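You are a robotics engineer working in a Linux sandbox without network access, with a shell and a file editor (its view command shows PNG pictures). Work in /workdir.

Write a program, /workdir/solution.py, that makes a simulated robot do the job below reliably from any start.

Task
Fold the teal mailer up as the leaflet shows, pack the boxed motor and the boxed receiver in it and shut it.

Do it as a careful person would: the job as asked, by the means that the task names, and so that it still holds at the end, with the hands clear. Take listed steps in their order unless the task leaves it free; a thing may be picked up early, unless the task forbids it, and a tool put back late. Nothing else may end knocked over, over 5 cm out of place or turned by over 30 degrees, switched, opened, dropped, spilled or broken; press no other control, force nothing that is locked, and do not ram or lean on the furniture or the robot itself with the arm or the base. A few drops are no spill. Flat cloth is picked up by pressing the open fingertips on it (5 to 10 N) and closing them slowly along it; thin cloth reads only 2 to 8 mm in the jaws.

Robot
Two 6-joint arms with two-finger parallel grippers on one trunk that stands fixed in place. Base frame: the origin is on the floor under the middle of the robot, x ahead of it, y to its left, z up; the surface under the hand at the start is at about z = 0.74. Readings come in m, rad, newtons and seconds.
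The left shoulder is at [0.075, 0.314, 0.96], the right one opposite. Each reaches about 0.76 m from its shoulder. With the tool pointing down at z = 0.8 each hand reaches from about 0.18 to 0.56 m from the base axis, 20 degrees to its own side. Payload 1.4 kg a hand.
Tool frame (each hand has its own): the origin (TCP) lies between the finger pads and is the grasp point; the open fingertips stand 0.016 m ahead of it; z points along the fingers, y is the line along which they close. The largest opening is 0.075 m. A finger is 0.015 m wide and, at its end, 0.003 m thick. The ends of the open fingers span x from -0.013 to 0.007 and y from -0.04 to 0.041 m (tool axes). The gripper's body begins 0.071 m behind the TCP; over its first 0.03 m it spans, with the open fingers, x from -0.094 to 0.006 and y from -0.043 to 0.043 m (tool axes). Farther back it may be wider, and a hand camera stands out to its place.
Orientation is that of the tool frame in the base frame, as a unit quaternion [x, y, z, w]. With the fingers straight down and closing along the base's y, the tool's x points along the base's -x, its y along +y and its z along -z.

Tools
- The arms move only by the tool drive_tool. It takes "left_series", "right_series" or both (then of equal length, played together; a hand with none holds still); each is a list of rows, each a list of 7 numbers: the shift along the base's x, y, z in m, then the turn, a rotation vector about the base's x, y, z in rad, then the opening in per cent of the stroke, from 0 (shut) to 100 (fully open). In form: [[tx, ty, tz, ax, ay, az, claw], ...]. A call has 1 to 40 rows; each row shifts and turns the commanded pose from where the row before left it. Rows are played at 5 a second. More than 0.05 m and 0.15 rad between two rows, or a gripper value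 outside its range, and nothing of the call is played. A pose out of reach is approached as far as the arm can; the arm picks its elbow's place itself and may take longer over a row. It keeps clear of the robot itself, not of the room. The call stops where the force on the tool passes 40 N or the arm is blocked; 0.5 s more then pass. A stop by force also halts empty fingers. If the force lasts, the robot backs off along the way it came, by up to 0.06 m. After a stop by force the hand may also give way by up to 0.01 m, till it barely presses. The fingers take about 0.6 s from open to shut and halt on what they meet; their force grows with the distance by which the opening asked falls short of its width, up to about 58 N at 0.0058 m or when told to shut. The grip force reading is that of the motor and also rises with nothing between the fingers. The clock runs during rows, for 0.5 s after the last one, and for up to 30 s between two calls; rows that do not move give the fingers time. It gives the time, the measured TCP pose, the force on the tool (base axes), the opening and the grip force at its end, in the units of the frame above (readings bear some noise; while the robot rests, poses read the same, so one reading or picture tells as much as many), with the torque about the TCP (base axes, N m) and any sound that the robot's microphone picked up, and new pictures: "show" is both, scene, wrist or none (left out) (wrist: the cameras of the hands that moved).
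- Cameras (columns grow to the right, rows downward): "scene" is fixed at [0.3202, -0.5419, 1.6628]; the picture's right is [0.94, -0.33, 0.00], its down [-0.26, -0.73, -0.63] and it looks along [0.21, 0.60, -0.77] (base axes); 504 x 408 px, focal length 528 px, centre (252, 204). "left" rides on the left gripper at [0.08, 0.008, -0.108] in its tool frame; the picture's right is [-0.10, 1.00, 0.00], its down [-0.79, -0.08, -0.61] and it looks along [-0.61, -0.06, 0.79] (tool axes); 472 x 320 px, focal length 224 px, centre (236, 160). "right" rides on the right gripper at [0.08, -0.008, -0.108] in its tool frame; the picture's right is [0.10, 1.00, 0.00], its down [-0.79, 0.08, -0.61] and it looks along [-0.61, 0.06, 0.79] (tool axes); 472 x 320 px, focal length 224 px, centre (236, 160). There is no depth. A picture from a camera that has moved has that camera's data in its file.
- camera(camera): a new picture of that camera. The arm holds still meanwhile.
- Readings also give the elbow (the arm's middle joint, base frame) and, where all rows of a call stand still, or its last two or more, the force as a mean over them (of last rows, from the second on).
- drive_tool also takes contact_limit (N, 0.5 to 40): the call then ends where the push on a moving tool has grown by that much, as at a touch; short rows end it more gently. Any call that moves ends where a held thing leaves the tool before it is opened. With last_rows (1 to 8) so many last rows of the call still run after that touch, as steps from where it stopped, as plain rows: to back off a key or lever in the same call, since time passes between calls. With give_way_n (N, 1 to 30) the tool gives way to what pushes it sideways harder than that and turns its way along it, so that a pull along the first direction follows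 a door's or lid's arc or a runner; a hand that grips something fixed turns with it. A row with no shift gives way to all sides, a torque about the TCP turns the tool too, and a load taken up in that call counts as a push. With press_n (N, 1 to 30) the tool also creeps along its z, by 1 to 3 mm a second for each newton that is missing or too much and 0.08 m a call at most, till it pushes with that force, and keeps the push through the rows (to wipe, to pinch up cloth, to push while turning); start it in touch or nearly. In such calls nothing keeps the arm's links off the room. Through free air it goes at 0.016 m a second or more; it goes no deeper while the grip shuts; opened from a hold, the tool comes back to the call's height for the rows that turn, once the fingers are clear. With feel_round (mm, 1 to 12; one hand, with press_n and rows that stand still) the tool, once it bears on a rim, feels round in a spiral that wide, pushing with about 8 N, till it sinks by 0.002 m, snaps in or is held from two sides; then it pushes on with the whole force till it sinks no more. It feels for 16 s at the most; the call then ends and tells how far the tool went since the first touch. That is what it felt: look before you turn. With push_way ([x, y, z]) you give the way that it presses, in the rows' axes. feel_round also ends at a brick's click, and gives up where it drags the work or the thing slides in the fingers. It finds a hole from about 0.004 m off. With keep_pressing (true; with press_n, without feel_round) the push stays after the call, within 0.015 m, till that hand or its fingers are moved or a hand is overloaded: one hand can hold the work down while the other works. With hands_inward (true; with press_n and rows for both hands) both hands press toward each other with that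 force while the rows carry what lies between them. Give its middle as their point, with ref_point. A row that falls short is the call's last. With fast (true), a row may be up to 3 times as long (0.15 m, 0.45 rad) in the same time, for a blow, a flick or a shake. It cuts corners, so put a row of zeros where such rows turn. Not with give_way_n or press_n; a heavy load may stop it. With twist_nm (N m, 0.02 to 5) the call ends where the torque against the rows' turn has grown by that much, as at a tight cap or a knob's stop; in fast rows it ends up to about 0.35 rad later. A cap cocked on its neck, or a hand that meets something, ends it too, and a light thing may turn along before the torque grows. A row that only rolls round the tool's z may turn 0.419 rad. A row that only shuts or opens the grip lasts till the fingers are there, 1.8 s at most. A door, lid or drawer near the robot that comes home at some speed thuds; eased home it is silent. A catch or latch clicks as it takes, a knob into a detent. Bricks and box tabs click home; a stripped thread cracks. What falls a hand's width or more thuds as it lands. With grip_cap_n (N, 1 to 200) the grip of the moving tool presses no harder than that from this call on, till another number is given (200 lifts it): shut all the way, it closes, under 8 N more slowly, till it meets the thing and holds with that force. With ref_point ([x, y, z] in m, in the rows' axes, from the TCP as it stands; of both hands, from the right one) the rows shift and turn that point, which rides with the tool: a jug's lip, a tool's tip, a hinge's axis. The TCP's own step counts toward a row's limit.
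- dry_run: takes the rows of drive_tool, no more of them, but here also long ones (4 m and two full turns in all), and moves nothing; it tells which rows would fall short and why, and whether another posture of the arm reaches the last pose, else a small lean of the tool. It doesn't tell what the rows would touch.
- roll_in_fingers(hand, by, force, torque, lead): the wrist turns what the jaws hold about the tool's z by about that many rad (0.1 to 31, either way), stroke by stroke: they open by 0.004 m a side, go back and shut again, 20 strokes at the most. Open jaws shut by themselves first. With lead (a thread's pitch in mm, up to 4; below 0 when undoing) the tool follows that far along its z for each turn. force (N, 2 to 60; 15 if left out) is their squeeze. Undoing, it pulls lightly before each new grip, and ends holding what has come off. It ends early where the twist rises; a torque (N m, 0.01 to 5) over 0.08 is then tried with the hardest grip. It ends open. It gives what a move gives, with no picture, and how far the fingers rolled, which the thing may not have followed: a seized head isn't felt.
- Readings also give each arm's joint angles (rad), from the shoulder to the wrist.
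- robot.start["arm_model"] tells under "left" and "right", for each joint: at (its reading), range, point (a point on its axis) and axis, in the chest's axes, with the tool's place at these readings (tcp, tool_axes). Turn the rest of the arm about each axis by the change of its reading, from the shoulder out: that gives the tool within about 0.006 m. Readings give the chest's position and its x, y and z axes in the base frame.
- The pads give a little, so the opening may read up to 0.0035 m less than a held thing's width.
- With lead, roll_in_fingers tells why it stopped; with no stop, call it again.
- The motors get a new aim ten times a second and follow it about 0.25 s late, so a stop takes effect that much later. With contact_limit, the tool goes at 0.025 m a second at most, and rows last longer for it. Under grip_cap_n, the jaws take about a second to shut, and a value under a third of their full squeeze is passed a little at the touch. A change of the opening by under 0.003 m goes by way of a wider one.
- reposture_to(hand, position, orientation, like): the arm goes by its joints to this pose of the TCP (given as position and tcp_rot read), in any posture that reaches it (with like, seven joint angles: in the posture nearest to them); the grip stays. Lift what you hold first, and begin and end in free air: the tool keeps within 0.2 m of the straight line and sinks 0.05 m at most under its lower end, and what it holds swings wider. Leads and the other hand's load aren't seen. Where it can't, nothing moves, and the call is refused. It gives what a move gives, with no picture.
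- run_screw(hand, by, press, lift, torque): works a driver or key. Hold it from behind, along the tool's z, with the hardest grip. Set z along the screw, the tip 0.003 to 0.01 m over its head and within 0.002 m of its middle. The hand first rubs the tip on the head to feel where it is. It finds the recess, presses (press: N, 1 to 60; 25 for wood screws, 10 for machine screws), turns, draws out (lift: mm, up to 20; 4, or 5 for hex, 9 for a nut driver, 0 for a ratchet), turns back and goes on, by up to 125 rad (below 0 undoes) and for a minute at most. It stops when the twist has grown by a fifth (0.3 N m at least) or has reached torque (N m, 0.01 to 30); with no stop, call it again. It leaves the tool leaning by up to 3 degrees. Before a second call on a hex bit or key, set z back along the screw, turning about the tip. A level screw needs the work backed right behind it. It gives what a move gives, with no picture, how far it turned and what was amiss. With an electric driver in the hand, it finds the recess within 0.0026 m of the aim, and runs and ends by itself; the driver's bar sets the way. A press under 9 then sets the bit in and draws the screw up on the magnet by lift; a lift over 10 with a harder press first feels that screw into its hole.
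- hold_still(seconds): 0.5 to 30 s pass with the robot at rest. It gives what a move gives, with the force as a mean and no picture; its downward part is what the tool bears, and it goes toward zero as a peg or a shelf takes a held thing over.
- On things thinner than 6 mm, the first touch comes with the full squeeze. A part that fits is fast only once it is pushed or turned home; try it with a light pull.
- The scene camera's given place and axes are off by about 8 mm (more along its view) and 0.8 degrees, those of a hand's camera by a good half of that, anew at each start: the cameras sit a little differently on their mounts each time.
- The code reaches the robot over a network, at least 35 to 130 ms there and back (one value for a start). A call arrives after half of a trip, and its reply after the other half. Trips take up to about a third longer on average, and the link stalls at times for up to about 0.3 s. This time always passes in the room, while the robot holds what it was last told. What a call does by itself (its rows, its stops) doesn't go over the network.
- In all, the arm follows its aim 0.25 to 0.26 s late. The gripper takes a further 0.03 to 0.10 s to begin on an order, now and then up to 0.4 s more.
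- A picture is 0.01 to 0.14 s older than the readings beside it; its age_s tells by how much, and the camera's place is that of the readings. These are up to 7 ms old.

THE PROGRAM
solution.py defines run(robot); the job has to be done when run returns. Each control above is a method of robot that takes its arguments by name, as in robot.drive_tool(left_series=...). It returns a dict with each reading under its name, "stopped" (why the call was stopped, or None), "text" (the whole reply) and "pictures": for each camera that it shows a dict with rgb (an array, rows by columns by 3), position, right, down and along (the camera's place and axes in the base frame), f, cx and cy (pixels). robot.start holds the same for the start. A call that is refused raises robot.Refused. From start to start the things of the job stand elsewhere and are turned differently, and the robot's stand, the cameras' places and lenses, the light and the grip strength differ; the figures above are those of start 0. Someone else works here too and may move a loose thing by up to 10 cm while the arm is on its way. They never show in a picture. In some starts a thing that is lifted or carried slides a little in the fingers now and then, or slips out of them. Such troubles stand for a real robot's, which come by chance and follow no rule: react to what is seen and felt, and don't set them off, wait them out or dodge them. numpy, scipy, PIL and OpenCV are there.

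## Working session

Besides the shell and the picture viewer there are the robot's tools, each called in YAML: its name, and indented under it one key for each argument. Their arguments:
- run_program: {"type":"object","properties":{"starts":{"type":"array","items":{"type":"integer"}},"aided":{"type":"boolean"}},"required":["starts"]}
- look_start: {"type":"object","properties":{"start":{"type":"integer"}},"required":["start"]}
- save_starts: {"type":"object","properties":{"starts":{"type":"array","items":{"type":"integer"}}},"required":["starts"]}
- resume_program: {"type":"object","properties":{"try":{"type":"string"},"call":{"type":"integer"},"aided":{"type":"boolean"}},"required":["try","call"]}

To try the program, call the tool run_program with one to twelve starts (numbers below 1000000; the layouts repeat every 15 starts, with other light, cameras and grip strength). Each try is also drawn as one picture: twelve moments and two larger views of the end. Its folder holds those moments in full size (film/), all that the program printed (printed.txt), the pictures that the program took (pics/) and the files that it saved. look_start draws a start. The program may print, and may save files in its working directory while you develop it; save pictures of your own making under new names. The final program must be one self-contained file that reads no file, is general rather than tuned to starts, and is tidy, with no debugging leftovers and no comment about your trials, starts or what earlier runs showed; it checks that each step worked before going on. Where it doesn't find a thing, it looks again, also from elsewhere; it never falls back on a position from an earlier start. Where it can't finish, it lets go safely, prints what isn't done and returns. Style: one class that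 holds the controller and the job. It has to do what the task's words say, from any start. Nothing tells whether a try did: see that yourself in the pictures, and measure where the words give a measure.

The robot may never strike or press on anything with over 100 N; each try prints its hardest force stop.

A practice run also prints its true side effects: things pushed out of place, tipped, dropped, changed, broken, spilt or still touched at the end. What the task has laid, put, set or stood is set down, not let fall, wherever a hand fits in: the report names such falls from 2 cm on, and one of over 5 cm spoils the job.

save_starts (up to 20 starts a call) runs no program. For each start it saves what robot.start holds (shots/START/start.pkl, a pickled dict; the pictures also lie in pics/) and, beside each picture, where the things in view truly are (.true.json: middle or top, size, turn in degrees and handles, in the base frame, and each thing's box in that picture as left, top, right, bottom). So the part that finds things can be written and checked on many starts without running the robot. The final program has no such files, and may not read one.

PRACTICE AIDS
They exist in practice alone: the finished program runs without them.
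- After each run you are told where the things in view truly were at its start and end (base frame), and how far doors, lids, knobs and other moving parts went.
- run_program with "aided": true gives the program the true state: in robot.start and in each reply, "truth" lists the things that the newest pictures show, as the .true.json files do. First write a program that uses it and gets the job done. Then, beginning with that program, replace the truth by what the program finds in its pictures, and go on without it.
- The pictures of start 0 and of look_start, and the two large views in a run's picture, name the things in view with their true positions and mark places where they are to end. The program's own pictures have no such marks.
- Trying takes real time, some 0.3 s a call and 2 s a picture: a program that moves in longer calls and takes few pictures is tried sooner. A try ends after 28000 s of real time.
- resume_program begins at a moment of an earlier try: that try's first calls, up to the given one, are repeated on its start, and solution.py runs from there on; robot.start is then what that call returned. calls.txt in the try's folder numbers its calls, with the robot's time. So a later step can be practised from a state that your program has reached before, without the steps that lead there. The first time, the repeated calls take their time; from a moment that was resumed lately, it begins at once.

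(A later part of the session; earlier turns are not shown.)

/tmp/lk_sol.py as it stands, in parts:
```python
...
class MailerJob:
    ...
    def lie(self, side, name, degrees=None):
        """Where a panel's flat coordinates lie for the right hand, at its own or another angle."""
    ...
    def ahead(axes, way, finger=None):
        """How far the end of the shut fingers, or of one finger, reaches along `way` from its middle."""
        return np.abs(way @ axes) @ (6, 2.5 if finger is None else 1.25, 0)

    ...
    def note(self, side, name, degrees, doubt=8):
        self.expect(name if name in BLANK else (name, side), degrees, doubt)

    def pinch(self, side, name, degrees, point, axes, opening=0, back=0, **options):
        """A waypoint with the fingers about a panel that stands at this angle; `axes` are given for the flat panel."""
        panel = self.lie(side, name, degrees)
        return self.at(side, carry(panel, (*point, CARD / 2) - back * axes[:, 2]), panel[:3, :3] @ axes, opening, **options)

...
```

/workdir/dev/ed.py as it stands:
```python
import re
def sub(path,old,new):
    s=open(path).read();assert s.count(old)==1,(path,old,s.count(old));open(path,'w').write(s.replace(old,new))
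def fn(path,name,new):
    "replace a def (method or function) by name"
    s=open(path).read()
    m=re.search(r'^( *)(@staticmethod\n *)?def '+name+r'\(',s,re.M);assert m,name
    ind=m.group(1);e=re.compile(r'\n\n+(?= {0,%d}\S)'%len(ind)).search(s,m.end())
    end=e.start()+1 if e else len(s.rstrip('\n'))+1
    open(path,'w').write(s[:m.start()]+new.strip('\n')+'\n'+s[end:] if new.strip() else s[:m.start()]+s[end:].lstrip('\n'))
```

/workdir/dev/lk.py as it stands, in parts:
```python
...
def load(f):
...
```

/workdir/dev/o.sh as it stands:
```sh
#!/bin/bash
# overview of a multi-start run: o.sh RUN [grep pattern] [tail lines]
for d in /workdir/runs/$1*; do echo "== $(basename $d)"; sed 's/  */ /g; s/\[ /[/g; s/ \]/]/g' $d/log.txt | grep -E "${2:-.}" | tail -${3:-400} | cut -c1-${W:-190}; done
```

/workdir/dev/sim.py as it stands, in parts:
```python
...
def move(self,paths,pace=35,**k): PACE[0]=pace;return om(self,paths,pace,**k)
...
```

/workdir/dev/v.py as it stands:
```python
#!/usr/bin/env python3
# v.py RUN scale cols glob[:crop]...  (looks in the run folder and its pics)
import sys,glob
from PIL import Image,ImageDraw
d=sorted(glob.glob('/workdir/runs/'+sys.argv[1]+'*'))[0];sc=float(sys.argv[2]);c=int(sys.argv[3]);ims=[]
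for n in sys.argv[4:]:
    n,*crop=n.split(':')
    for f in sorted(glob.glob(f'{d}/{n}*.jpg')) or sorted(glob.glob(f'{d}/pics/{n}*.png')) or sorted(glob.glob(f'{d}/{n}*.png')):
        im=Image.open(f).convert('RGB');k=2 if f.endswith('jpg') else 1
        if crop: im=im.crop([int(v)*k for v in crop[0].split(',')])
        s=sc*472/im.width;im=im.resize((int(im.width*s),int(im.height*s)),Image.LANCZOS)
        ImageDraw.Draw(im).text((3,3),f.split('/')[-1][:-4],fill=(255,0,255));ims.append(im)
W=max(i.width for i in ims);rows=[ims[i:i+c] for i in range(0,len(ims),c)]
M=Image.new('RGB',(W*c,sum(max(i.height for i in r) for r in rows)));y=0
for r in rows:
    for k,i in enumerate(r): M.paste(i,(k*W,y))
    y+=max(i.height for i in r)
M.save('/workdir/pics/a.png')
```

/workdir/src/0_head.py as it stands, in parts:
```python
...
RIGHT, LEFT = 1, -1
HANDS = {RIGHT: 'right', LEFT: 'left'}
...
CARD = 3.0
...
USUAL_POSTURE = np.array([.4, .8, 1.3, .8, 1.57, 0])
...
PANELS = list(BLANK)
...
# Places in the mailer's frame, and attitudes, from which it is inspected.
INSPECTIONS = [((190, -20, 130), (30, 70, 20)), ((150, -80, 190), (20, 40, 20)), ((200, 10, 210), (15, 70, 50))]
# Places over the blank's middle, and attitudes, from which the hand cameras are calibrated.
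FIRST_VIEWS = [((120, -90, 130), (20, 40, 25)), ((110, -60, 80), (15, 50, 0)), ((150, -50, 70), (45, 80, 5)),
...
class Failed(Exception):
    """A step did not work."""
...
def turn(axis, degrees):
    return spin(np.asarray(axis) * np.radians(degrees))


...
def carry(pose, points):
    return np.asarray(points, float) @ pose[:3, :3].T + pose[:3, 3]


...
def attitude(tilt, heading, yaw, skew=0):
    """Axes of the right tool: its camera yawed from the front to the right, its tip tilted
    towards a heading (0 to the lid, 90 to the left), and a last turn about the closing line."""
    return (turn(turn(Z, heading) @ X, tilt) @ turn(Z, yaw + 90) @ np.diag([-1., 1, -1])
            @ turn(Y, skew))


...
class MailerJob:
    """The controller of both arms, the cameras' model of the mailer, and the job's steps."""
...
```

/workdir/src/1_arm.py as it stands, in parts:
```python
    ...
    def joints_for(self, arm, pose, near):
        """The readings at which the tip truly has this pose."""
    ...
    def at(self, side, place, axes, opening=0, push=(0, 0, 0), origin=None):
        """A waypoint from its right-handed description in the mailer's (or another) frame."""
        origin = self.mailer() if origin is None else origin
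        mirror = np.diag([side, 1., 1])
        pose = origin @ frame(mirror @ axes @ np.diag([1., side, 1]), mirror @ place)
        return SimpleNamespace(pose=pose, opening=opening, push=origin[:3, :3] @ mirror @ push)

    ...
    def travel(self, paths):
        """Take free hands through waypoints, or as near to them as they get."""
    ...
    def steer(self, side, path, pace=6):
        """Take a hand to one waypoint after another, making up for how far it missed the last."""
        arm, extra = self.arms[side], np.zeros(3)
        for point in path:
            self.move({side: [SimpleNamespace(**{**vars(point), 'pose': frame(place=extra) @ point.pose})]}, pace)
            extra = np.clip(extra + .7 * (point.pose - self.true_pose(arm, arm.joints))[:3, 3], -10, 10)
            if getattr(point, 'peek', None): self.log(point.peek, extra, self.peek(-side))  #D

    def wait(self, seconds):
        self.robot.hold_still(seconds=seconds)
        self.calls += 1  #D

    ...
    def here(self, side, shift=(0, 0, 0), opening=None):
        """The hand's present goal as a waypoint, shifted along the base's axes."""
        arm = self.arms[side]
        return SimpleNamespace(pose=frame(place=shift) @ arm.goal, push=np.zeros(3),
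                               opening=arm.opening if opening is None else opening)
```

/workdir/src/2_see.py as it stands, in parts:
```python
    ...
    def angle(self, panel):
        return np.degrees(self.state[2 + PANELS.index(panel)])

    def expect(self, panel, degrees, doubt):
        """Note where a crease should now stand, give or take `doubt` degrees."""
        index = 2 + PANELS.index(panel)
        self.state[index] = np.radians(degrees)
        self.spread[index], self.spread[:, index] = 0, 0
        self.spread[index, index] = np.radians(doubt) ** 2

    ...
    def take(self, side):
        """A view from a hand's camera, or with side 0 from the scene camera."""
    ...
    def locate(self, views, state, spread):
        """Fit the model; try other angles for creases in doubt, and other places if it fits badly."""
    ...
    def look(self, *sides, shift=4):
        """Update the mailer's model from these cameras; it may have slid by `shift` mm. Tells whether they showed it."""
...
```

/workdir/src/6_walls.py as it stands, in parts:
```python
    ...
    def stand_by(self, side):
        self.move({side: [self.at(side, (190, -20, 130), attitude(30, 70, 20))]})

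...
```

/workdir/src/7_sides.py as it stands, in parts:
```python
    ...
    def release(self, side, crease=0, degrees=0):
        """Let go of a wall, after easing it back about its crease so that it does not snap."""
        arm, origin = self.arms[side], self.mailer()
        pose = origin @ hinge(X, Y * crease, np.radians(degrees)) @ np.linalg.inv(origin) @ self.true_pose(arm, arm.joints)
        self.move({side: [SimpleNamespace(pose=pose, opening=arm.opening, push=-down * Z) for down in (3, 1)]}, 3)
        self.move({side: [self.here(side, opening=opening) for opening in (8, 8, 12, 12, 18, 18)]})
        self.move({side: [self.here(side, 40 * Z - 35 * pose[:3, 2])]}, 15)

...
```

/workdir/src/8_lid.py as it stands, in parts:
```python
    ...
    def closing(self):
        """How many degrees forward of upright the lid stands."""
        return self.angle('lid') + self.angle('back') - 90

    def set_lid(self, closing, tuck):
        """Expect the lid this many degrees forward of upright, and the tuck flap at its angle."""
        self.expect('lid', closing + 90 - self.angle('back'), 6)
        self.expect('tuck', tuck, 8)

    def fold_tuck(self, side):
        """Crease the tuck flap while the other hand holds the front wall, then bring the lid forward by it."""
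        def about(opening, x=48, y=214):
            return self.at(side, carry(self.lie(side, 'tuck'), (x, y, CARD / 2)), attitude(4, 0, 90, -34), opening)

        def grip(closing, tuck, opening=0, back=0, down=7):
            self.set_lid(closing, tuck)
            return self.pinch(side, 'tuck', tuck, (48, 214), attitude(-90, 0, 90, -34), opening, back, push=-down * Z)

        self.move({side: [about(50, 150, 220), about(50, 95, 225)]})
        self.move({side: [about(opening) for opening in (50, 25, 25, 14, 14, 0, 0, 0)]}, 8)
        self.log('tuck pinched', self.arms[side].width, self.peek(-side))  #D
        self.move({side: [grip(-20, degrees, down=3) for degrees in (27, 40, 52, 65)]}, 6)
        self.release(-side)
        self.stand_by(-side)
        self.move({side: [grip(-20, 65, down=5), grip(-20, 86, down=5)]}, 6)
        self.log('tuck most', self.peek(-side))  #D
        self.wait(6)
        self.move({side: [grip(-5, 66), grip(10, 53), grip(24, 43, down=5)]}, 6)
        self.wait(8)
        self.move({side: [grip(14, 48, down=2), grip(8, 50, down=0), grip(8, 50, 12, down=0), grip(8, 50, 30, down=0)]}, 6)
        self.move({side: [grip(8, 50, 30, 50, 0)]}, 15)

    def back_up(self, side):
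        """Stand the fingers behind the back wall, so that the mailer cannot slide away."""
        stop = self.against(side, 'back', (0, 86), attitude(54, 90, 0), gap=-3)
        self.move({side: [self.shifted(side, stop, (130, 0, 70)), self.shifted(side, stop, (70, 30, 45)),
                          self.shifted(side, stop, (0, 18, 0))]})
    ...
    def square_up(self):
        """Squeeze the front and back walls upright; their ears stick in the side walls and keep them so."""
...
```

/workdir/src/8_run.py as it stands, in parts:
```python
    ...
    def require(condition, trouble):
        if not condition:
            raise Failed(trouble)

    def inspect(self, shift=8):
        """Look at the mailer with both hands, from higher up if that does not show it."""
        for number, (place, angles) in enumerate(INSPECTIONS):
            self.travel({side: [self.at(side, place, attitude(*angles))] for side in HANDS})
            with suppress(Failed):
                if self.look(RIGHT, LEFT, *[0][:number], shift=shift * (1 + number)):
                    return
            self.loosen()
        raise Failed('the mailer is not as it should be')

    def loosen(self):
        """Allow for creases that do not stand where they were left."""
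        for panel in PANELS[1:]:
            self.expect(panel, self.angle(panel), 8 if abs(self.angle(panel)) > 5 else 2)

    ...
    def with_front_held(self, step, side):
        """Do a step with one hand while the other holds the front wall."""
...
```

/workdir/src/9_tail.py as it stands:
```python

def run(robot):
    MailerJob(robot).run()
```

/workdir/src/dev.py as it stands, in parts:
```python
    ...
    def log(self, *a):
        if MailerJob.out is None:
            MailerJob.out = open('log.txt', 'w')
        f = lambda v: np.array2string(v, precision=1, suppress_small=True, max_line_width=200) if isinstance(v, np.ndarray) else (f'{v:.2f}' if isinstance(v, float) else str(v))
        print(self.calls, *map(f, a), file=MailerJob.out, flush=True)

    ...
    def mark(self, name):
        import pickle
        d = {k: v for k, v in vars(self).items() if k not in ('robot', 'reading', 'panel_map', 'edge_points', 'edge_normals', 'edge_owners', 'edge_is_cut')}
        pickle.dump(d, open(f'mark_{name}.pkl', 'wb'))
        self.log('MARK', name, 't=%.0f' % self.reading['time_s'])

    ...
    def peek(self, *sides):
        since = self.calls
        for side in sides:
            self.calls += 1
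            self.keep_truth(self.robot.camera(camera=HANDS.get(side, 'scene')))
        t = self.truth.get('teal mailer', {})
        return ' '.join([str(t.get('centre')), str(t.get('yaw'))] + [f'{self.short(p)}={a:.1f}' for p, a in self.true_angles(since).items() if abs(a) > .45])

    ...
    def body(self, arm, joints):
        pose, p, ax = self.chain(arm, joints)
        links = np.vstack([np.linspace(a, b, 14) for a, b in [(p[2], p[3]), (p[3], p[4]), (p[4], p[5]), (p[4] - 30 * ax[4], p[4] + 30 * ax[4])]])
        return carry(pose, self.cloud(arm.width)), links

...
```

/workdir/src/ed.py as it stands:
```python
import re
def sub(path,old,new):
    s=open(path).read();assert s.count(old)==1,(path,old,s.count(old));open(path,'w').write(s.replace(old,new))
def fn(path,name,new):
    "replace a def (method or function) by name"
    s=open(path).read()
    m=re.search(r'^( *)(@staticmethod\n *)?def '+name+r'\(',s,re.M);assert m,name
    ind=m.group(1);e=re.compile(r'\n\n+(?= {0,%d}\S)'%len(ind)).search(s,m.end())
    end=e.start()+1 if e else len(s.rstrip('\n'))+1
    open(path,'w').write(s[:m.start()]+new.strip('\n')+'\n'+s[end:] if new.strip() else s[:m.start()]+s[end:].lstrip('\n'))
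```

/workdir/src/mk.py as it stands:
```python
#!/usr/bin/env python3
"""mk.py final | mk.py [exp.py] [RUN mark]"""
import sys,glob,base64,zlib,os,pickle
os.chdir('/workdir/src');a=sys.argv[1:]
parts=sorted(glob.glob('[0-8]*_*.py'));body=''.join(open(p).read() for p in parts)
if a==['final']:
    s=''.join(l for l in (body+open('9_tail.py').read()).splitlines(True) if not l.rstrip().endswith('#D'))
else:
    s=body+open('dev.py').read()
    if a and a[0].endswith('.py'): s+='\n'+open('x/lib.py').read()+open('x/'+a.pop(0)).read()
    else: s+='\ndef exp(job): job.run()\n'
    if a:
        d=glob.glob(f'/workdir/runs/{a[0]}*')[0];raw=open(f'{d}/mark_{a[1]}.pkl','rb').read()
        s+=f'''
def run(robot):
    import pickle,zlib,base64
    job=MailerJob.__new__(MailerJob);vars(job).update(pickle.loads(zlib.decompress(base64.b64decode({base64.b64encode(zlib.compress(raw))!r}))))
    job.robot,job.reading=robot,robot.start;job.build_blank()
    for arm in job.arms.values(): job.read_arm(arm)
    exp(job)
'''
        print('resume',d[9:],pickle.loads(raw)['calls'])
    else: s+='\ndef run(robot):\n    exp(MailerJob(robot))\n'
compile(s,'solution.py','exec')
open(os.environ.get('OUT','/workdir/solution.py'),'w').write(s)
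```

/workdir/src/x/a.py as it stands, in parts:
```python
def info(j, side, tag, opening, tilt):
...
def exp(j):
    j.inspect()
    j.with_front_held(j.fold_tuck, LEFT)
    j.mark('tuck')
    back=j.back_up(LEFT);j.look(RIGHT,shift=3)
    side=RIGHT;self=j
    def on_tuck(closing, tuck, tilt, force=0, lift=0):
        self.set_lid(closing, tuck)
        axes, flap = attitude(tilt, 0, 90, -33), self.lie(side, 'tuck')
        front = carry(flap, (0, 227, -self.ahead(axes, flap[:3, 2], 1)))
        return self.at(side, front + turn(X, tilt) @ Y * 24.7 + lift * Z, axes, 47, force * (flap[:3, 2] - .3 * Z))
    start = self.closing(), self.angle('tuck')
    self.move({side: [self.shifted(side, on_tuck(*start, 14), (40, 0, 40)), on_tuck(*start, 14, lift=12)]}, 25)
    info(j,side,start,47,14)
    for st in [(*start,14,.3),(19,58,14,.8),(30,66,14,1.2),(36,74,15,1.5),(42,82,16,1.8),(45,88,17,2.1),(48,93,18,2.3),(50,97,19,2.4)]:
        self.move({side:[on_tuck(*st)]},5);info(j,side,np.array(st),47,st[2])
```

resume_program:
  try: "runs/094_start11"
  call: 370
  aided: true

```text
start 11: the program crashed; ended at 789 s after 11 calls; force stops 0; side effects: mb box front is still touched; picture: runs/099_start11/film.png
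truly, at the start (base frame, m): teal mailer middle [0.485, -0.05, 0.741], turned -88.0 degrees; boxed motor middle [0.521, 0.229, 0.75], turned -107.0 degrees; teal mailer inside top [0.489, -0.05, 0.743], turned -88.0 degrees; boxed receiver middle [0.601, -0.247, 0.748], turned -136.0 degrees; stubby aerial middle [0.418, 0.51, 0.761], turned -90.0 degrees; pink drone battery middle [0.42, 0.42, 0.753], turned -93.0 degrees; red thumb nut middle [0.416, -0.503, 0.747], turned -90.0 degrees; red thumb nut middle [0.416, -0.555, 0.747], turned -90.0 degrees; purple thumb nut middle [0.418, 0.563, 0.748], turned -90.0 degrees; guard post middle [0.49, -0.515, 0.784], turned -90.0 degrees; guard post middle [0.49, -0.56, 0.784], turned -90.0 degrees; brass spacer block middle [0.416, -0.635, 0.746], turned -87.0 degrees; guard post middle [0.49, -0.605, 0.784], turned -90.0 degrees; yellow push-on propeller middle [0.548, 0.408, 0.748], turned -39.0 degrees; red push-on propeller middle [0.548, 0.533, 0.748], turned -70.0 degrees; top plate middle [0.418, 0.725, 0.746], turned -88.0 degrees
truly, at the end (base frame, m): teal mailer middle [0.447, -0.232, 0.892], turned -128.0 degrees; boxed motor middle [0.495, -0.208, 0.876], turned 136.0 degrees; boxed receiver middle [0.458, -0.261, 0.903], turned -128.0 degrees; teal mailer right front ear middle [0.395, -0.264, 0.958], turned to 89.2 degrees (shut 90.0, open 0.0); teal mailer front wall middle [0.426, -0.194, 0.926], turned to 83.2 degrees (shut 90.0, open 0.0); teal mailer right inner wall middle [0.418, -0.281, 0.951], turned to 94.3 degrees (shut 90.0, open 0.0); teal mailer right wall top middle [0.428, -0.278, 0.977], turned to 84.9 degrees (shut 90.0, open 0.0); teal mailer right outer wall middle [0.413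, -0.286, 0.953], turned to 89.4 degrees (shut 90.0, open 0.0); teal mailer right back ear middle [0.438, -0.304, 0.947], turned to 89.3 degrees (shut 90.0, open 0.0); teal mailer back wall middle [0.495, -0.261, 0.906], turned to 78.4 degrees (shut 90.0, open 0.0); teal mailer right lid wing middle [0.492, -0.302, 1.002], turned to 90.2 degrees (shut 90.0, open 0.0); teal mailer left front ear middle [0.485, -0.151, 0.889], turned to 89.2 degrees (shut 90.0, open 0.0); teal mailer left inner wall middle [0.503, -0.173, 0.885], turned to 94.4 degrees (shut 90.0, open 0.0); teal mailer left wall top middle [0.518, -0.165, 0.907], turned to 84.8 degrees (shut 90.0, open 0.0); teal mailer lid middle [0.542, -0.266, 0.959], turned to -14.4 degrees (shut 90.0, open 0.0); teal mailer left outer wall middle [0.507, -0.168, 0.881], turned to 89.4 degrees (shut 90.0, open 0.0)
truly, parts that move: teal mailer left wall top turns from 90 (shut) to 0 (open) degrees: 85.1 at the start, 84.8 to 85.1 on the way, 84.8 at the end; teal mailer right wall top turns from 90 (shut) to 0 (open) degrees: 85.2 at the start, 84.9 to 85.2 on the way, 84.9 at the end; teal mailer right lid wing turns from 90 (shut) to 0 (open) degrees: 0 at the start, 0 to 153.8 on the way, 90.2 at the end; teal mailer left front ear turns from 90 (shut) to 0 (open) degrees: 89.2 at the start, 89.2 to 89.2 on the way, 89.2 at the end; teal mailer left lid wing turns from 90 (shut) to 0 (open) degrees: 0 at the start, 0 to 154.3 on the way, 91.2 at the end; teal mailer left outer wall turns from 90 (shut) to 0 (open) degrees: 89.4 at the start, 89.4 to 89.4 on the way, 89.4 at the end; teal mailer right outer wall turns from 90 (shut) to 0 (open) degrees: 89.4 at the start, 89.4 to 89.4 on the way, 89.4 at the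 end; teal mailer right front ear turns from 90 (shut) to 0 (open) degrees: 89.2 at the start, 89.2 to 89.2 on the way, 89.2 at the end
Traceback (most recent call last):
  File "solution.py", line 2131, in run
    exp(job)
    ~~~^^^^^
  File "solution.py", line 2110, in exp
    j.inspect()
    ~~~~~~~~~^^
  File "solution.py", line 1730, in inspect
    raise Failed('the mailer is not as it should be')
<run_path>.Failed: the mailer is not as it should be
```

```bash
cd /workdir; W=200 dev/o.sh 099
```

```text
== 099_start11
373 LOOK [1, -1] 0.09/154 [430.2 -237.2] -86.9 d [23.7 -233.2] front=70~5(84) back=108~3(78) lid=11~4(-14) Rfe=90~3(89) Rbe=89(89) Rw=91(90) Ro=91(89) Rt=85~5(85) Ri=95~5(94) Lfe=89 Lbe=89 Lw=91 Lo=87
377 LOOK [1, -1, 0] 0.12/460 [452.4 -237.7] -83.7 d [45.9 -233.7] front=20(83) back=114(78) lid=-22~4(-14) Rfe=-18~6(89) Rbe=89~8(89) Rw=70~6(90) Ro=94(89) Rt=88~6(85) Ri=95~8(94) Lfe=92~6 Lbe=89~8(89
381 LOOK [1, -1, 0] 0.05/428 [522.6 -219.] -71.1 d [116.1 -214.9] front=53~4(83) back=92~4(78) lid=-15~5(-14) Rfe=84~6(89) Rbe=89~8(89) Rw=55(90) Ro=71(89) Rt=84~8(85) Ri=95~8(94) Lfe=89~8(89) Lbe=89~
```

```bash
cd /workdir/src; python3 - <<'E'
from ed import *
sub('x/a.py',"""    j.inspect()
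    j.with_front_held(j.fold_tuck, LEFT)
""","""    j.look(LEFT);j.fold_tuck(LEFT);j.inspect()
""")
E
./mk.py a.py 094 wings
```

```text
resume runs/094_start11 370
```

resume_program:
  try: "runs/094_start11"
  call: 370
  aided: true

```text
start 11: the program ran to its end; ended at 821 s after 40 calls; force stops 0; side effects: mb box lid is still touched; mb box flap is still touched; mb box back is still touched; picture: runs/100_start11/film.png
truly, at the start (base frame, m): teal mailer middle [0.485, -0.05, 0.741], turned -88.0 degrees; boxed motor middle [0.521, 0.229, 0.75], turned -107.0 degrees; teal mailer inside top [0.489, -0.05, 0.743], turned -88.0 degrees; boxed receiver middle [0.601, -0.247, 0.748], turned -136.0 degrees; stubby aerial middle [0.418, 0.51, 0.761], turned -90.0 degrees; pink drone battery middle [0.42, 0.42, 0.753], turned -93.0 degrees; red thumb nut middle [0.416, -0.503, 0.747], turned -90.0 degrees; red thumb nut middle [0.416, -0.555, 0.747], turned -90.0 degrees; purple thumb nut middle [0.418, 0.563, 0.748], turned -90.0 degrees; guard post middle [0.49, -0.515, 0.784], turned -90.0 degrees; guard post middle [0.49, -0.56, 0.784], turned -90.0 degrees; brass spacer block middle [0.416, -0.635, 0.746], turned -87.0 degrees; guard post middle [0.49, -0.605, 0.784], turned -90.0 degrees; yellow push-on propeller middle [0.548, 0.408, 0.748], turned -39.0 degrees; red push-on propeller middle [0.548, 0.533, 0.748], turned -70.0 degrees; top plate middle [0.418, 0.725, 0.746], turned -88.0 degrees
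truly, at the end (base frame, m): teal mailer middle [0.405, -0.017, 0.741], turned -90.0 degrees; boxed motor middle [0.406, 0.022, 0.753], turned -180.0 degrees; teal mailer inside top [0.409, -0.017, 0.743], turned -90.0 degrees; boxed receiver middle [0.405, -0.054, 0.751], turned -91.0 degrees; teal mailer tuck flap middle [0.373, -0.017, 0.823], turned to 84.1 degrees (shut 90.0, open 0.0); teal mailer back wall middle [0.455, -0.017, 0.77], turned to 78.7 degrees (shut 90.0, open 0.0); teal mailer lid middle [0.424, -0.017, 0.82], turned to 69.2 degrees (shut 90.0, open 0.0); teal mailer left back ear middle [0.436, 0.063, 0.772], turned to 89.2 degrees (shut 90.0, open 0.0); teal mailer front wall middle [0.355, -0.017, 0.769], turned to 79.2 degrees (shut 90.0, open 0.0); teal mailer right lid wing middle [0.413, -0.089, 0.803], turned to 90.2 degrees (shut 90.0, open 0.0); teal mailer left lid wing middle [0.414, 0.055, 0.803], turned to 91.3 degrees (shut 90.0, open 0.0); teal mailer right wall top middle [0.404, -0.097, 0.799], turned to 84.8 degrees (shut 90.0, open 0.0); teal mailer left wall top middle [0.405, 0.064, 0.799], turned to 84.7 degrees (shut 90.0, open 0.0); teal mailer left outer wall middle [0.405, 0.067, 0.77], turned to 89.4 degrees (shut 90.0, open 0.0); teal mailer right inner wall middle [0.405, -0.093, 0.771], turned to 94.4 degrees (shut 90.0, open 0.0); teal mailer right front ear middle [0.374, -0.097, 0.771], turned to 89.2 degrees (shut 90.0, open 0.0)
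truly, parts that move: teal mailer right front ear turns from 90 (shut) to 0 (open) degrees: 89.2 at the start, 89.2 to 89.2 on the way, 89.2 at the end; teal mailer front wall turns from 90 (shut) to 0 (open) degrees: 79.3 at the start, 79.1 to 79.3 on the way, 79.2 at the end; teal mailer right inner wall turns from 90 (shut) to 0 (open) degrees: 94.2 at the start, 94.2 to 94.4 on the way, 94.4 at the end; teal mailer right wall top turns from 90 (shut) to 0 (open) degrees: 85 at the start, 84.8 to 85 on the way, 84.8 at the end; teal mailer right outer wall turns from 90 (shut) to 0 (open) degrees: 89.4 at the start, 89.3 to 89.4 on the way, 89.4 at the end; teal mailer right back ear turns from 90 (shut) to 0 (open) degrees: 89.2 at the start, 89.2 to 89.2 on the way, 89.2 at the end; teal mailer left lid wing turns from 90 (shut) to 0 (open) degrees: 91.4 at the start, 91.3 to 91.4 on the way, 91.3 at the end; teal mailer back wall turns from 90 (shut) to 0 (open) degrees: 78.5 at the start, 78.2 to 78.7 on the way, 78.7 at the end
```

```bash
cd /workdir; W=200 dev/o.sh 100
```

```text
== 100_start11
371 LOOK [-1] 0.83/131 [407.1 -3.6] -89.5 d [0.6 0.4] front=79(79) back=80(78) lid=-17 Rfe=90~3(89) Rbe=89(89) Rw=91(90) Ro=91(89) Rt=85~5(85) Ri=95~5(94) Lfe=89 Lbe=89(89) Lw=92(91) Lo=91 Lt=85~4(85)
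374 tuck pinched 6.40 [0.407, -0.016, 0.741] -92.0 front=79.1 back=78.3 lid=-18.5 tuck=22.8 Rfe=89.2 Rbe=89.2 Rw=90.3 Ro=89.3 Rt=85.0 Ri=94.3 Lw=91.4 Li=94.4
381 tuck most [0.407, -0.016, 0.742] -91.0 back=78.2 lid=-8.6 tuck=86.7 Rw=90.2 Ro=89.3 Rt=84.9 Lfe=89.2 Lbe=89.2 Lw=91.4 Lo=89.3 Lt=84.8 Li=94.4
389 LOOK [1, -1] 0.75/362 [406.6 -2.6] -88.9 d [-0.5 1.1] front=79 back=79 lid=18 tuck=51 Rfe=90~3(89) Rbe=89(89) Rw=91(90) Ro=91(89) Rt=96~3(85) Ri=94~4(94) Lfe=89~3(89) Lbe=89(89) Lw=92(91) Lo=90(89
389 MARK tuck t=794
392 LOOK [1] 0.84/113 [405.4 -1.8] -88.5 d [-1.2 0.7] front=79(79) back=79(78) lid=18(18) tuck=51 Rfe=90~3 Rbe=89~3(89) Rw=91(90) Ro=91 Rt=96~3(85) Ri=95~4(94) Lfe=89~3 Lbe=89(89) Lw=92(91) Lo=90(89) 
394 (np.float64(7.4957850327483015), np.float64(50.688414748412455)) [0.404, -0.017, 0.741] -91.0 c=6 t=50 front [1. 49. -9.9] rear [1. 47. -17.5] e [1. -0.2 -0.2] F [0. -0.6 0.8]
396 [7.5 50.7 14. 0.3] [0.404, -0.017, 0.741] -91.0 c=8 t=51 front [1.8 40.3 -1.6] rear [1.8 32.8 -18.4] e [1.8 -1.7 -1.9] F [-0.3 -0.3 0.5]
398 [19. 58. 14. 0.8] [0.404, -0.017, 0.742] -91.0 c=18 t=58 front [-0.1 40.2 -2.4] rear [-0.1 21.5 -15.9] e [-0.1 2.4 0.4] F [0.3 -1.1 -0.]
400 [30. 66. 14. 1.2] [0.404, -0.017, 0.742] -91.0 c=28 t=68 front [0.2 39. -3.3] rear [0.2 7. -12.2] e [0.2 4.2 1.1] F [0.1 -0.9 -0.8]
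402 [36. 74. 15. 1.5] [0.404, -0.017, 0.741] -91.0 c=36 t=72 front [0.2 37.8 -3.6] rear [0.2 -0.9 -10.5] e [0.2 2.6 2.7] F [-0.2 0.1 -2.]
404 [42. 82. 16. 1.8] [0.404, -0.017, 0.741] -91.0 c=44 t=79 front [0.6 36.4 -3.6] rear [0.6 -11.3 -7.5] e [0.6 1.2 0.5] F [0.2 0.2 -1.2]
406 [45. 88. 17. 2.1] [0.404, -0.017, 0.741] -91.0 c=50 t=81 front [1.6 34.6 -2.7] rear [1.6 -17.5 -6.4] e [1.6 -1. -2.] F [0.1 1. -1.3]
408 [48. 93. 18. 2.3] [0.404, -0.017, 0.741] -91.0 c=54 t=83 front [1.7 34.5 -2.3] rear [1.7 -21.3 -4.6] e [1.7 -2.7 -2.5] F [0.2 1.4 -1.]
410 [50. 97. 19. 2.4] [0.405, -0.017, 0.741] -90.0 c=58 t=84 front [1.7 33.7 -1.7] rear [1.7 -24.5 -3.8] e [1.7 -3.7 -3.4] F [-0. 2.1 -1.3]
```

```bash
cd /workdir; cat src/x/restsim.py; sed -n 60,90p dev/sim.py; mkdir -p /tmp/t; cat > dev/off.py <<'E'
"offline job: from off import *  -> j, G"
import pickle,runpy,numpy as np,os,subprocess
subprocess.run('OUT=/tmp/t/s.py /workdir/src/mk.py',shell=True)
G=runpy.run_path('/tmp/t/s.py');globals().update({k:v for k,v in G.items() if not k.startswith('__')})
class Rb: start=pickle.load(open('/workdir/shots/3/start.pkl','rb'))
j=MailerJob(Rb());j.state[:3]=405,0,-np.pi/2
np.set_printoptions(precision=2,suppress=True,linewidth=200)
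def box(**k):
    for n,v in dict(front=79,back=79,lid=-18).items(): j.expect(n,v,1)
    for s in HANDS:
        for n in ('front ear','back ear','wing','outer','top','inner'): j.note(s,n,90)
    for n,v in k.items(): j.expect(n,v,1)
def probe(side,p):
    arm=j.arms[side]
    try: q=j.joints_for(arm,p.pose,USUAL_POSTURE)
    except Failed: return 'UNREACH '+str(MailerJob.unreach[3:])
    arm.width=p.opening;h,l=j.body(arm,q)
    return f'{q} minx {h[:,0].min():.0f} r {np.hypot(*h[:,:2].T).min():.0f}/{np.hypot(*l[:,:2].T).min()-36:.0f} z {h[:,2].min()-740:.0f}/{l[:,2].min()-776:.0f}'
E
cd dev; python3 - <<'E'
from off import *
box()
print(j.arms[LEFT].limits.T)
for x0 in (405,370):
  j.state[0]=x0
  for skew in (-34,-45,-55):
    for c,t in ((-20,86),(-25,103),(20,58),(25,62),(45,42)):
        j.set_lid(c,t)
        print(x0,skew,c,t,probe(LEFT,j.pinch(LEFT,'tuck',t,(48,214),attitude(-90,0,90,skew))))
E
```

```text
def exp(job):
    import os
    job.state[:3]=float(os.environ.get('X0',405)),0,-np.pi/2
    job.pack=lambda:None
    ow=MailerJob.wrap_strip
    def w(s,side): ow(s,side);s.clicked=True
    MailerJob.wrap_strip=w
    job.run(1)
    if w: print(self.calls,[f'{f.name}:{f.lineno}' for f in traceback.extract_stack()[-6:-3] if 'solution' in f.filename],*w)
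MJ.trace=trace
DT=[];PACE=[0];om=MJ.move
def move(self,paths,pace=35,**k): PACE[0]=pace;return om(self,paths,pace,**k)
MJ.move=move
MJ.log=lambda s,*a:print(*a) if a and a[0] in ('UNREACH','TROUBLE','FAILED','say') else None
r=Rb()
try: G['run'](r);print('ok t=%.0f'%r.t)
except Exception: print(getattr(MJ,'unreach',''),traceback.format_exc(limit=-5)[-900:])
[[-2.58 -1.54  0.03 -1.54  0.03 -2.06]
 [ 3.02  2.06  3.05  1.54  3.11  2.06]]
405 -34 -20 86 [ 0.65  0.37  2.5  -0.96  1.59 -1.32] minx 252 r 274/239 z 130/172
405 -34 -25 103 [ 0.66  0.62  2.54 -1.41  1.63 -1.44] minx 249 r 271/239 z 107/135
405 -34 20 58 UNREACH (array([ 0.82,  0.56,  2.74, -1.55,  1.79, -1.41]), 0)
405 -34 25 62 UNREACH (array([ 0.86,  0.83,  2.72, -1.93,  1.83, -1.53]), 0)
405 -34 45 42 UNREACH (array([ 0.94,  0.96,  2.74, -2.08,  1.91, -1.53]), 0)
405 -45 -20 86 [ 0.54  0.4   2.54 -1.06  1.29 -1.35] minx 266 r 304/253 z 126/168
405 -45 -25 103 [ 0.55  0.63  2.56 -1.47  1.32 -1.46] minx 264 r 303/260 z 105/133
405 -45 20 58 UNREACH (array([ 0.69,  0.59,  2.78, -1.65,  1.46, -1.44]), 0)
405 -45 25 62 UNREACH (array([ 0.72,  0.86,  2.76, -2.01,  1.5 , -1.54]), 0)
405 -45 45 42 UNREACH (array([ 0.79,  1.  ,  2.78, -2.18,  1.57, -1.53]), 0)
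405 -55 -20 86 [ 0.43  0.45  2.53 -1.13  1.02 -1.37] minx 285 r 325/268 z 121/162
405 -55 -25 103 [ 0.44  0.66  2.54 -1.49  1.04 -1.47] minx 284 r 330/281 z 103/130
405 -55 20 58 UNREACH (array([ 0.55,  0.62,  2.77, -1.69,  1.16, -1.45]), 0)
405 -55 25 62 UNREACH (array([ 0.58,  0.87,  2.76, -2.02,  1.19, -1.54]), 0)
405 -55 45 42 UNREACH (array([ 0.64,  1.02,  2.79, -2.2 ,  1.25, -1.54]), 0)
370 -34 -20 86 [ 0.73  0.31  2.62 -1.01  1.66 -1.3 ] minx 217 r 242/228 z 130/172
370 -34 -25 103 [ 0.74  0.59  2.65 -1.49  1.71 -1.43] minx 214 r 239/226 z 107/135
370 -34 20 58 UNREACH (array([ 0.93,  0.55,  2.83, -1.62,  1.9 , -1.39]), 0)
370 -34 25 62 UNREACH (array([ 0.97,  0.86,  2.8 , -2.04,  1.95, -1.52]), 0)
370 -34 45 42 UNREACH (array([ 1.07,  1.  ,  2.8 , -2.19,  2.04, -1.52]), 0)
370 -45 -20 86 [ 0.6   0.33  2.66 -1.13  1.35 -1.33] minx 231 r 274/245 z 126/168
370 -45 -25 103 UNREACH (array([ 0.61,  0.61,  2.68, -1.57,  1.39, -1.45]), 0)
370 -45 20 58 UNREACH (array([ 0.79,  0.59,  2.88, -1.76,  1.56, -1.42]), 0)
370 -45 25 62 UNREACH (array([ 0.82,  0.91,  2.85, -2.15,  1.61, -1.53]), 0)
370 -45 45 42 UNREACH (array([ 0.92,  1.08,  2.86, -2.33,  1.7 , -1.53]), 0)
370 -55 -20 86 [ 0.49  0.39  2.66 -1.21  1.07 -1.35] minx 250 r 291/259 z 121/162
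370 -55 -25 103 UNREACH (array([ 0.49,  0.64,  2.67, -1.6 ,  1.1 , -1.46]), 0)
370 -55 20 58 UNREACH (array([ 0.64,  0.64,  2.89, -1.83,  1.24, -1.44]), 0)
370 -55 25 62 UNREACH (array([ 0.67,  0.93,  2.86, -2.18,  1.28, -1.54]), 0)
370 -55 45 42 UNREACH (array([ 0.75,  1.11,  2.87, -2.38,  1.36, -1.53]), 0)
```

```bash
cd /workdir; python3 dev/v.py 097_start19 1.0 3 v511 v515 v518 v540
```

```text
(no output)
```

View /workdir/pics/a.png

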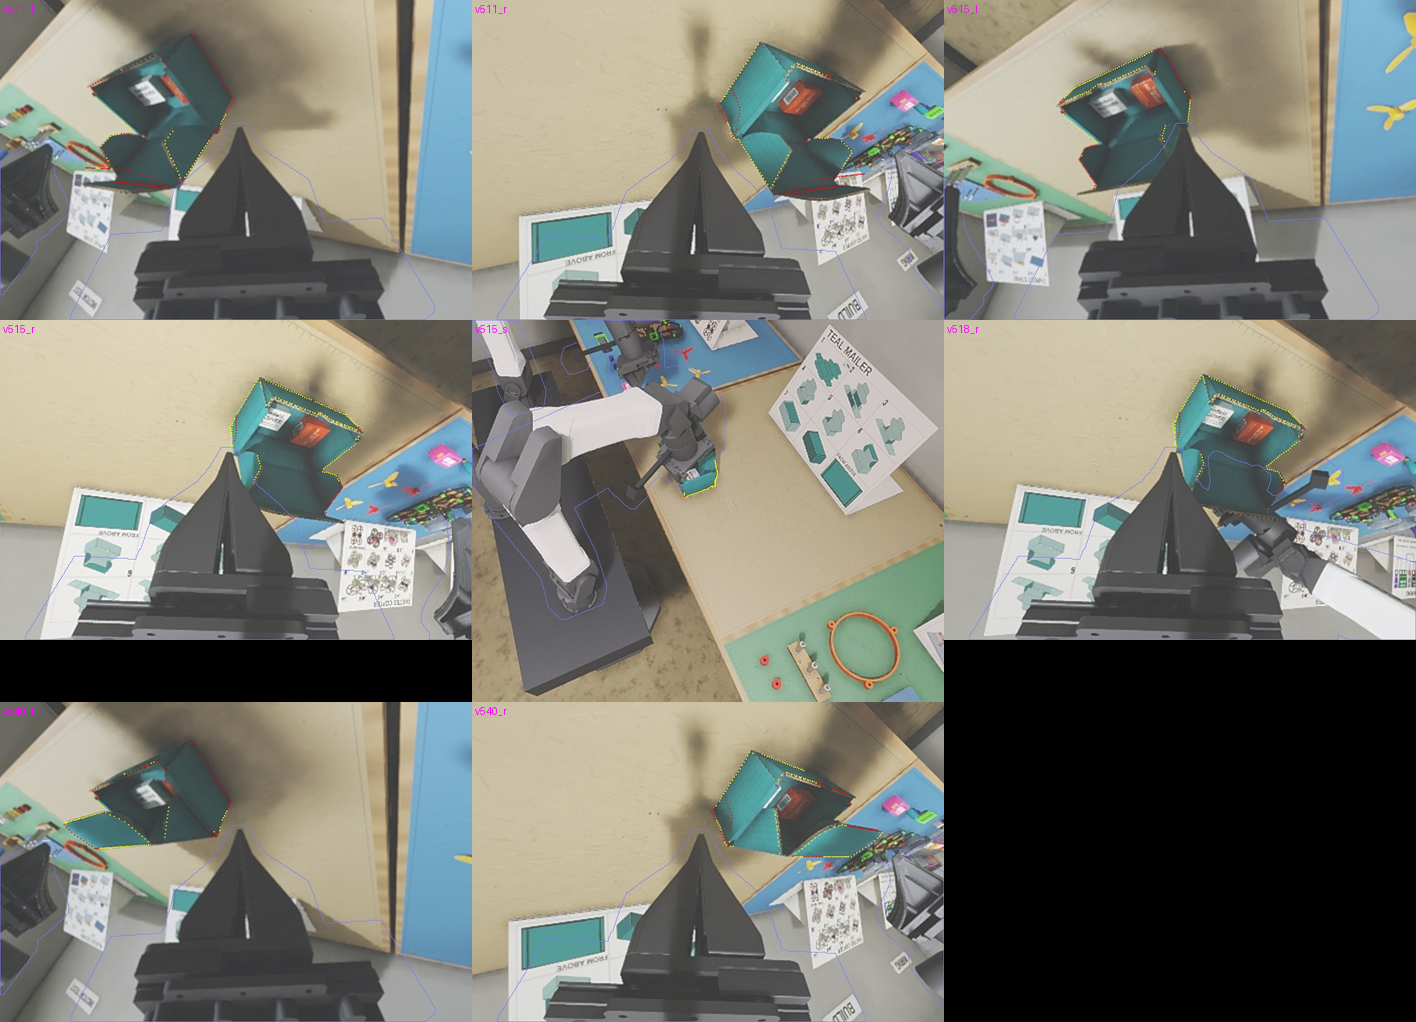

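```bash
cd /workdir/src
python3 - <<'E'
from ed import *
fn('8_lid.py','fold_tuck','''
    def fold_tuck(self, side):
        """Crease the tuck flap by a twist of the hand that pinches it, then bring the lid forward by it."""
        def about(opening, x=48, y=214):
            return self.at(side, carry(self.lie(side, 'tuck'), (x, y, CARD / 2)), attitude(slope, 0, 90, -34), opening)

        def grip(closing, tuck, opening=0, back=0, down=7):
            self.set_lid(closing, tuck)
            return self.pinch(side, 'tuck', tuck, (48, 214), attitude(-90, 0, 90, -34), opening, back, push=-down * Z)

        slope, deeper = np.clip(self.closing() + self.angle('tuck'), 4, 64), 5 * self.tries
        self.move({side: [about(50, 150, 220), about(50, 95, 225)]})
        self.move({side: [about(opening) for opening in (50, 25, 25, 14, 14, 0, 0, 0)]}, 8)
        self.log('tuck pinched', self.arms[side].width, self.peek(-side))  #D
        self.require(self.arms[side].width > 1.2, 'the fingers missed the tuck flap')
        if self.arms[-side].force.any():
            self.move({side: [grip(-20, degrees, down=3) for degrees in (27, 40, 52, 65)]}, 6)
            self.release(-side)
            self.stand_by(-side)
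        self.move({side: [grip(-20, 65, down=5), grip(-24, 86, down=6), grip(-36 - deeper, 105 + deeper)]}, 6)
        self.log('tuck most', self.peek(-side))  #D
        self.wait(9)
        self.move({side: [grip(-20, 86), grip(-3, 69), grip(15, 53, down=5)]}, 6)
        self.wait(8)
        self.move({side: [grip(5, 59, down=2)] + [grip(-2, 62, opening, down=0) for opening in (0, 12, 30)]}, 6)
        self.move({side: [grip(-2, 62, 30, 50, 0)]}, 15)
''')
sub('0_head.py',"INSPECTIONS = [((190, -20, 130), (30, 70, 20)), ((150, -80, 190), (20, 40, 20)), ((200, 10, 210), (15, 70, 50))]",
"INSPECTIONS = [((190, -20, 130), (30, 70, 20)), ((150, -80, 190), (20, 40, 20)), ((200, 10, 210), (15, 70, 50))]\nLID_INSPECTIONS = [((150, 20, 150), (22, 85, 65))] + INSPECTIONS[::-1]")
fn('8_run.py','inspect','''
    def inspect(self, shift=8):
        """Look at the mailer with both hands, from other places if that does not show it."""
        for number, (place, angles) in enumerate(LID_INSPECTIONS if self.angle('tuck') > 20 else INSPECTIONS):
            self.travel({side: [self.at(side, place, attitude(*angles))] for side in HANDS})
            with suppress(Failed):
                if self.look(RIGHT, LEFT, *[0][:number], shift=shift * (1 + number)):
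                    return
            self.loosen()
        raise Failed('the mailer is not as it should be')
''')
s=open('x/a.py').read()
s=s[:s.index("    for st in")]+'''    c0,t0=start
    for st in [(*start,14,.3),(c0+22,t0+13,14,.7),(32,82,15,1.1),(42,89,16,1.4),(50,96,19,1.7),(58,96,20,1.8),(67,93,20,1.8)]:
        self.move({side:[on_tuck(*st)]},5);info(j,side,np.array(st),47,st[2])
        if st[0]>45:
            f=j.locate([j.take(side)],j.state,j.spread+np.diag(np.r_[4,4,.02,[.01]*(len(PANELS)-1)]**2))
            j.log('   fit %.2f/%d'%(f.share,f.sought.sum()),np.degrees(f.state[[2+PANELS.index(p) for p in ('back','lid','tuck')]]))
    def on_lid(closing, tilt, opening, down):
        self.set_lid(closing, 80)
        axes, lid = attitude(tilt, 0, 90, -33), self.lie(side, 'lid')
        behind = carry(lid, (0, 152, -self.ahead(axes, lid[:3, 2], 1)))
        return self.at(side, behind - turn(X, tilt) @ Y * (opening / 2 + 1.25), axes, opening, -down * Z)
    self.move({side: [on_lid(71, 17, 47, 5)]}, 3);info(j,side,'D',47,17)
    self.move({side: [on_lid(74, 13, 56, 6), on_lid(76, 8, 62, 7)]}, 3)
    self.steer(side, [on_lid(closing, 3, 66, 8) for closing in (82, 88, 92)], 4);info(j,side,'E',66,3)
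    self.wait(10)
    self.move({side: [self.here(side), self.here(side, 25 * Z)]}, 6);info(j,side,'F',66,3)
    self.move({side: [self.here(side, 90 * Z)]})
    self.move({LEFT: back})
    j.set_lid(50,50);j.inspect();j.mark('shut')
    j.square_up();j.mark('square')
    j.wait(30);j.log(j.peek(RIGHT,LEFT,0))
'''
open('x/a.py','w').write(s)
E
./mk.py a.py 094 wings; cd ../dev; python3 - <<'E'
from off import *
box()
for x0 in (405,370):
  j.state[0]=x0
  for c,t in ((-36,105),(-46,115),(15,53),(-3,69)):
        j.set_lid(c,t)
        print(x0,c,t,probe(LEFT,j.pinch(LEFT,'tuck',t,(48,214),attitude(-90,0,90,-34))))
  for p,a in LID_INSPECTIONS: print(probe(LEFT,j.at(LEFT,p,attitude(*a))))
E
```

```text
resume runs/094_start11 370
405 -36 105 [ 0.62  0.5   2.46 -1.09  1.56 -1.36] minx 270 r 290/244 z 114/153
405 -46 115 [ 0.6   0.56  2.42 -1.1   1.55 -1.37] minx 281 r 301/248 z 104/143
405 15 53 [ 0.78  0.3   2.68 -1.1   1.71 -1.3 ] minx 198 r 225/220 z 129/169
405 -3 69 [ 0.7   0.3   2.58 -0.97  1.63 -1.3 ] minx 227 r 251/232 z 135/177
[ 0.31  0.46  1.55  0.98  1.22 -0.8 ] minx 359 r 412/285 z 148/266
[ 0.24  0.36  1.43  1.2   1.35 -0.62] minx 322 r 416/286 z 209/327
[ 0.45 -0.03  2.    0.84  1.49  0.11] minx 188 r 270/260 z 188/306
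[ 0.11  0.26  1.97  0.67  1.11 -0.18] minx 260 r 366/289 z 128/235
370 -36 105 [ 0.69  0.45  2.58 -1.15  1.63 -1.34] minx 235 r 258/234 z 114/153
370 -46 115 [ 0.66  0.51  2.54 -1.18  1.61 -1.35] minx 246 r 268/237 z 104/143
370 15 53 [ 0.88  0.25  2.78 -1.13  1.81 -1.27] minx 163 r 195/202 z 129/169
370 -3 69 [ 0.79  0.23  2.69 -1.    1.72 -1.27] minx 192 r 220/218 z 135/177
[ 0.33  0.33  1.73  0.92  1.22 -0.77] minx 324 r 380/274 z 148/266
[ 0.26  0.23  1.61  1.15  1.36 -0.6 ] minx 287 r 385/275 z 209/327
[ 0.51 -0.16  2.11  0.85  1.51  0.17] minx 153 r 246/255 z 188/306
[ 0.12  0.13  2.12  0.63  1.11 -0.17] minx 225 r 342/279 z 128/235
```

resume_program:
  try: "runs/094_start11"
  call: 370
  aided: true

```text
start 11: the program ran to its end; ended at 940 s after 70 calls; force stops 0; side effects: none; picture: runs/101_start11/film.png
truly, at the start (base frame, m): teal mailer middle [0.485, -0.05, 0.741], turned -88.0 degrees; boxed motor middle [0.521, 0.229, 0.75], turned -107.0 degrees; teal mailer inside top [0.489, -0.05, 0.743], turned -88.0 degrees; boxed receiver middle [0.601, -0.247, 0.748], turned -136.0 degrees; stubby aerial middle [0.418, 0.51, 0.761], turned -90.0 degrees; pink drone battery middle [0.42, 0.42, 0.753], turned -93.0 degrees; red thumb nut middle [0.416, -0.503, 0.747], turned -90.0 degrees; red thumb nut middle [0.416, -0.555, 0.747], turned -90.0 degrees; purple thumb nut middle [0.418, 0.563, 0.748], turned -90.0 degrees; guard post middle [0.49, -0.515, 0.784], turned -90.0 degrees; guard post middle [0.49, -0.56, 0.784], turned -90.0 degrees; brass spacer block middle [0.416, -0.635, 0.746], turned -87.0 degrees; guard post middle [0.49, -0.605, 0.784], turned -90.0 degrees; yellow push-on propeller middle [0.548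, 0.408, 0.748], turned -39.0 degrees; red push-on propeller middle [0.548, 0.533, 0.748], turned -70.0 degrees; top plate middle [0.418, 0.725, 0.746], turned -88.0 degrees
truly, at the end (base frame, m): teal mailer middle [0.395, -0.021, 0.741], turned -83.0 degrees; boxed motor middle [0.394, 0.021, 0.753], turned -172.0 degrees; teal mailer inside top [0.399, -0.02, 0.743], turned -83.0 degrees; boxed receiver middle [0.403, -0.055, 0.751], turned -82.0 degrees; teal mailer left lid wing middle [0.404, 0.052, 0.838], turned to 91.1 degrees (shut 90.0, open 0.0); teal mailer right lid wing middle [0.421, -0.09, 0.838], turned to 90.0 degrees (shut 90.0, open 0.0); teal mailer left wall top middle [0.385, 0.059, 0.799], turned to 84.6 degrees (shut 90.0, open 0.0); teal mailer right wall top middle [0.404, -0.1, 0.799], turned to 84.7 degrees (shut 90.0, open 0.0); teal mailer left outer wall middle [0.385, 0.062, 0.77], turned to 89.5 degrees (shut 90.0, open 0.0); teal mailer right outer wall middle [0.404, -0.104, 0.77], turned to 89.5 degrees (shut 90.0, open 0.0); teal mailer tuck flap middle [0.404, -0.02, 0.893], turned to 59.4 degrees (shut 90.0, open 0.0); teal mailer left inner wall middle [0.386, 0.055, 0.771], turned to 94.6 degrees (shut 90.0, open 0.0); teal mailer right inner wall middle [0.403, -0.097, 0.771], turned to 94.5 degrees (shut 90.0, open 0.0); teal mailer left front ear middle [0.361, 0.056, 0.768], turned to 89.4 degrees (shut 90.0, open 0.0); teal mailer lid middle [0.432, -0.016, 0.841], turned to 5.6 degrees (shut 90.0, open 0.0); teal mailer back wall middle [0.438, -0.016, 0.77], turned to 91.3 degrees (shut 90.0, open 0.0)
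truly, parts that move: teal mailer right front ear turns from 90 (shut) to 0 (open) degrees: 89.2 at the start, 89.2 to 89.3 on the way, 89.3 at the end; teal mailer front wall turns from 90 (shut) to 0 (open) degrees: 79.3 at the start, 79.1 to 91.3 on the way, 91.3 at the end; teal mailer right inner wall turns from 90 (shut) to 0 (open) degrees: 94.2 at the start, 94.2 to 94.5 on the way, 94.5 at the end; teal mailer right wall top turns from 90 (shut) to 0 (open) degrees: 85 at the start, 84.7 to 85 on the way, 84.7 at the end; teal mailer right outer wall turns from 90 (shut) to 0 (open) degrees: 89.4 at the start, 89.3 to 89.5 on the way, 89.5 at the end; teal mailer right back ear turns from 90 (shut) to 0 (open) degrees: 89.2 at the start, 89.2 to 89.2 on the way, 89.2 at the end; teal mailer left lid wing turns from 90 (shut) to 0 (open) degrees: 91.4 at the start, 91.1 to 91.4 on the way, 91.1 at the end; teal mailer back wall turns from 90 (shut) to 0 (open) degrees: 78.5 at the start, 78.2 to 91.3 on the way, 91.3 at the end
```

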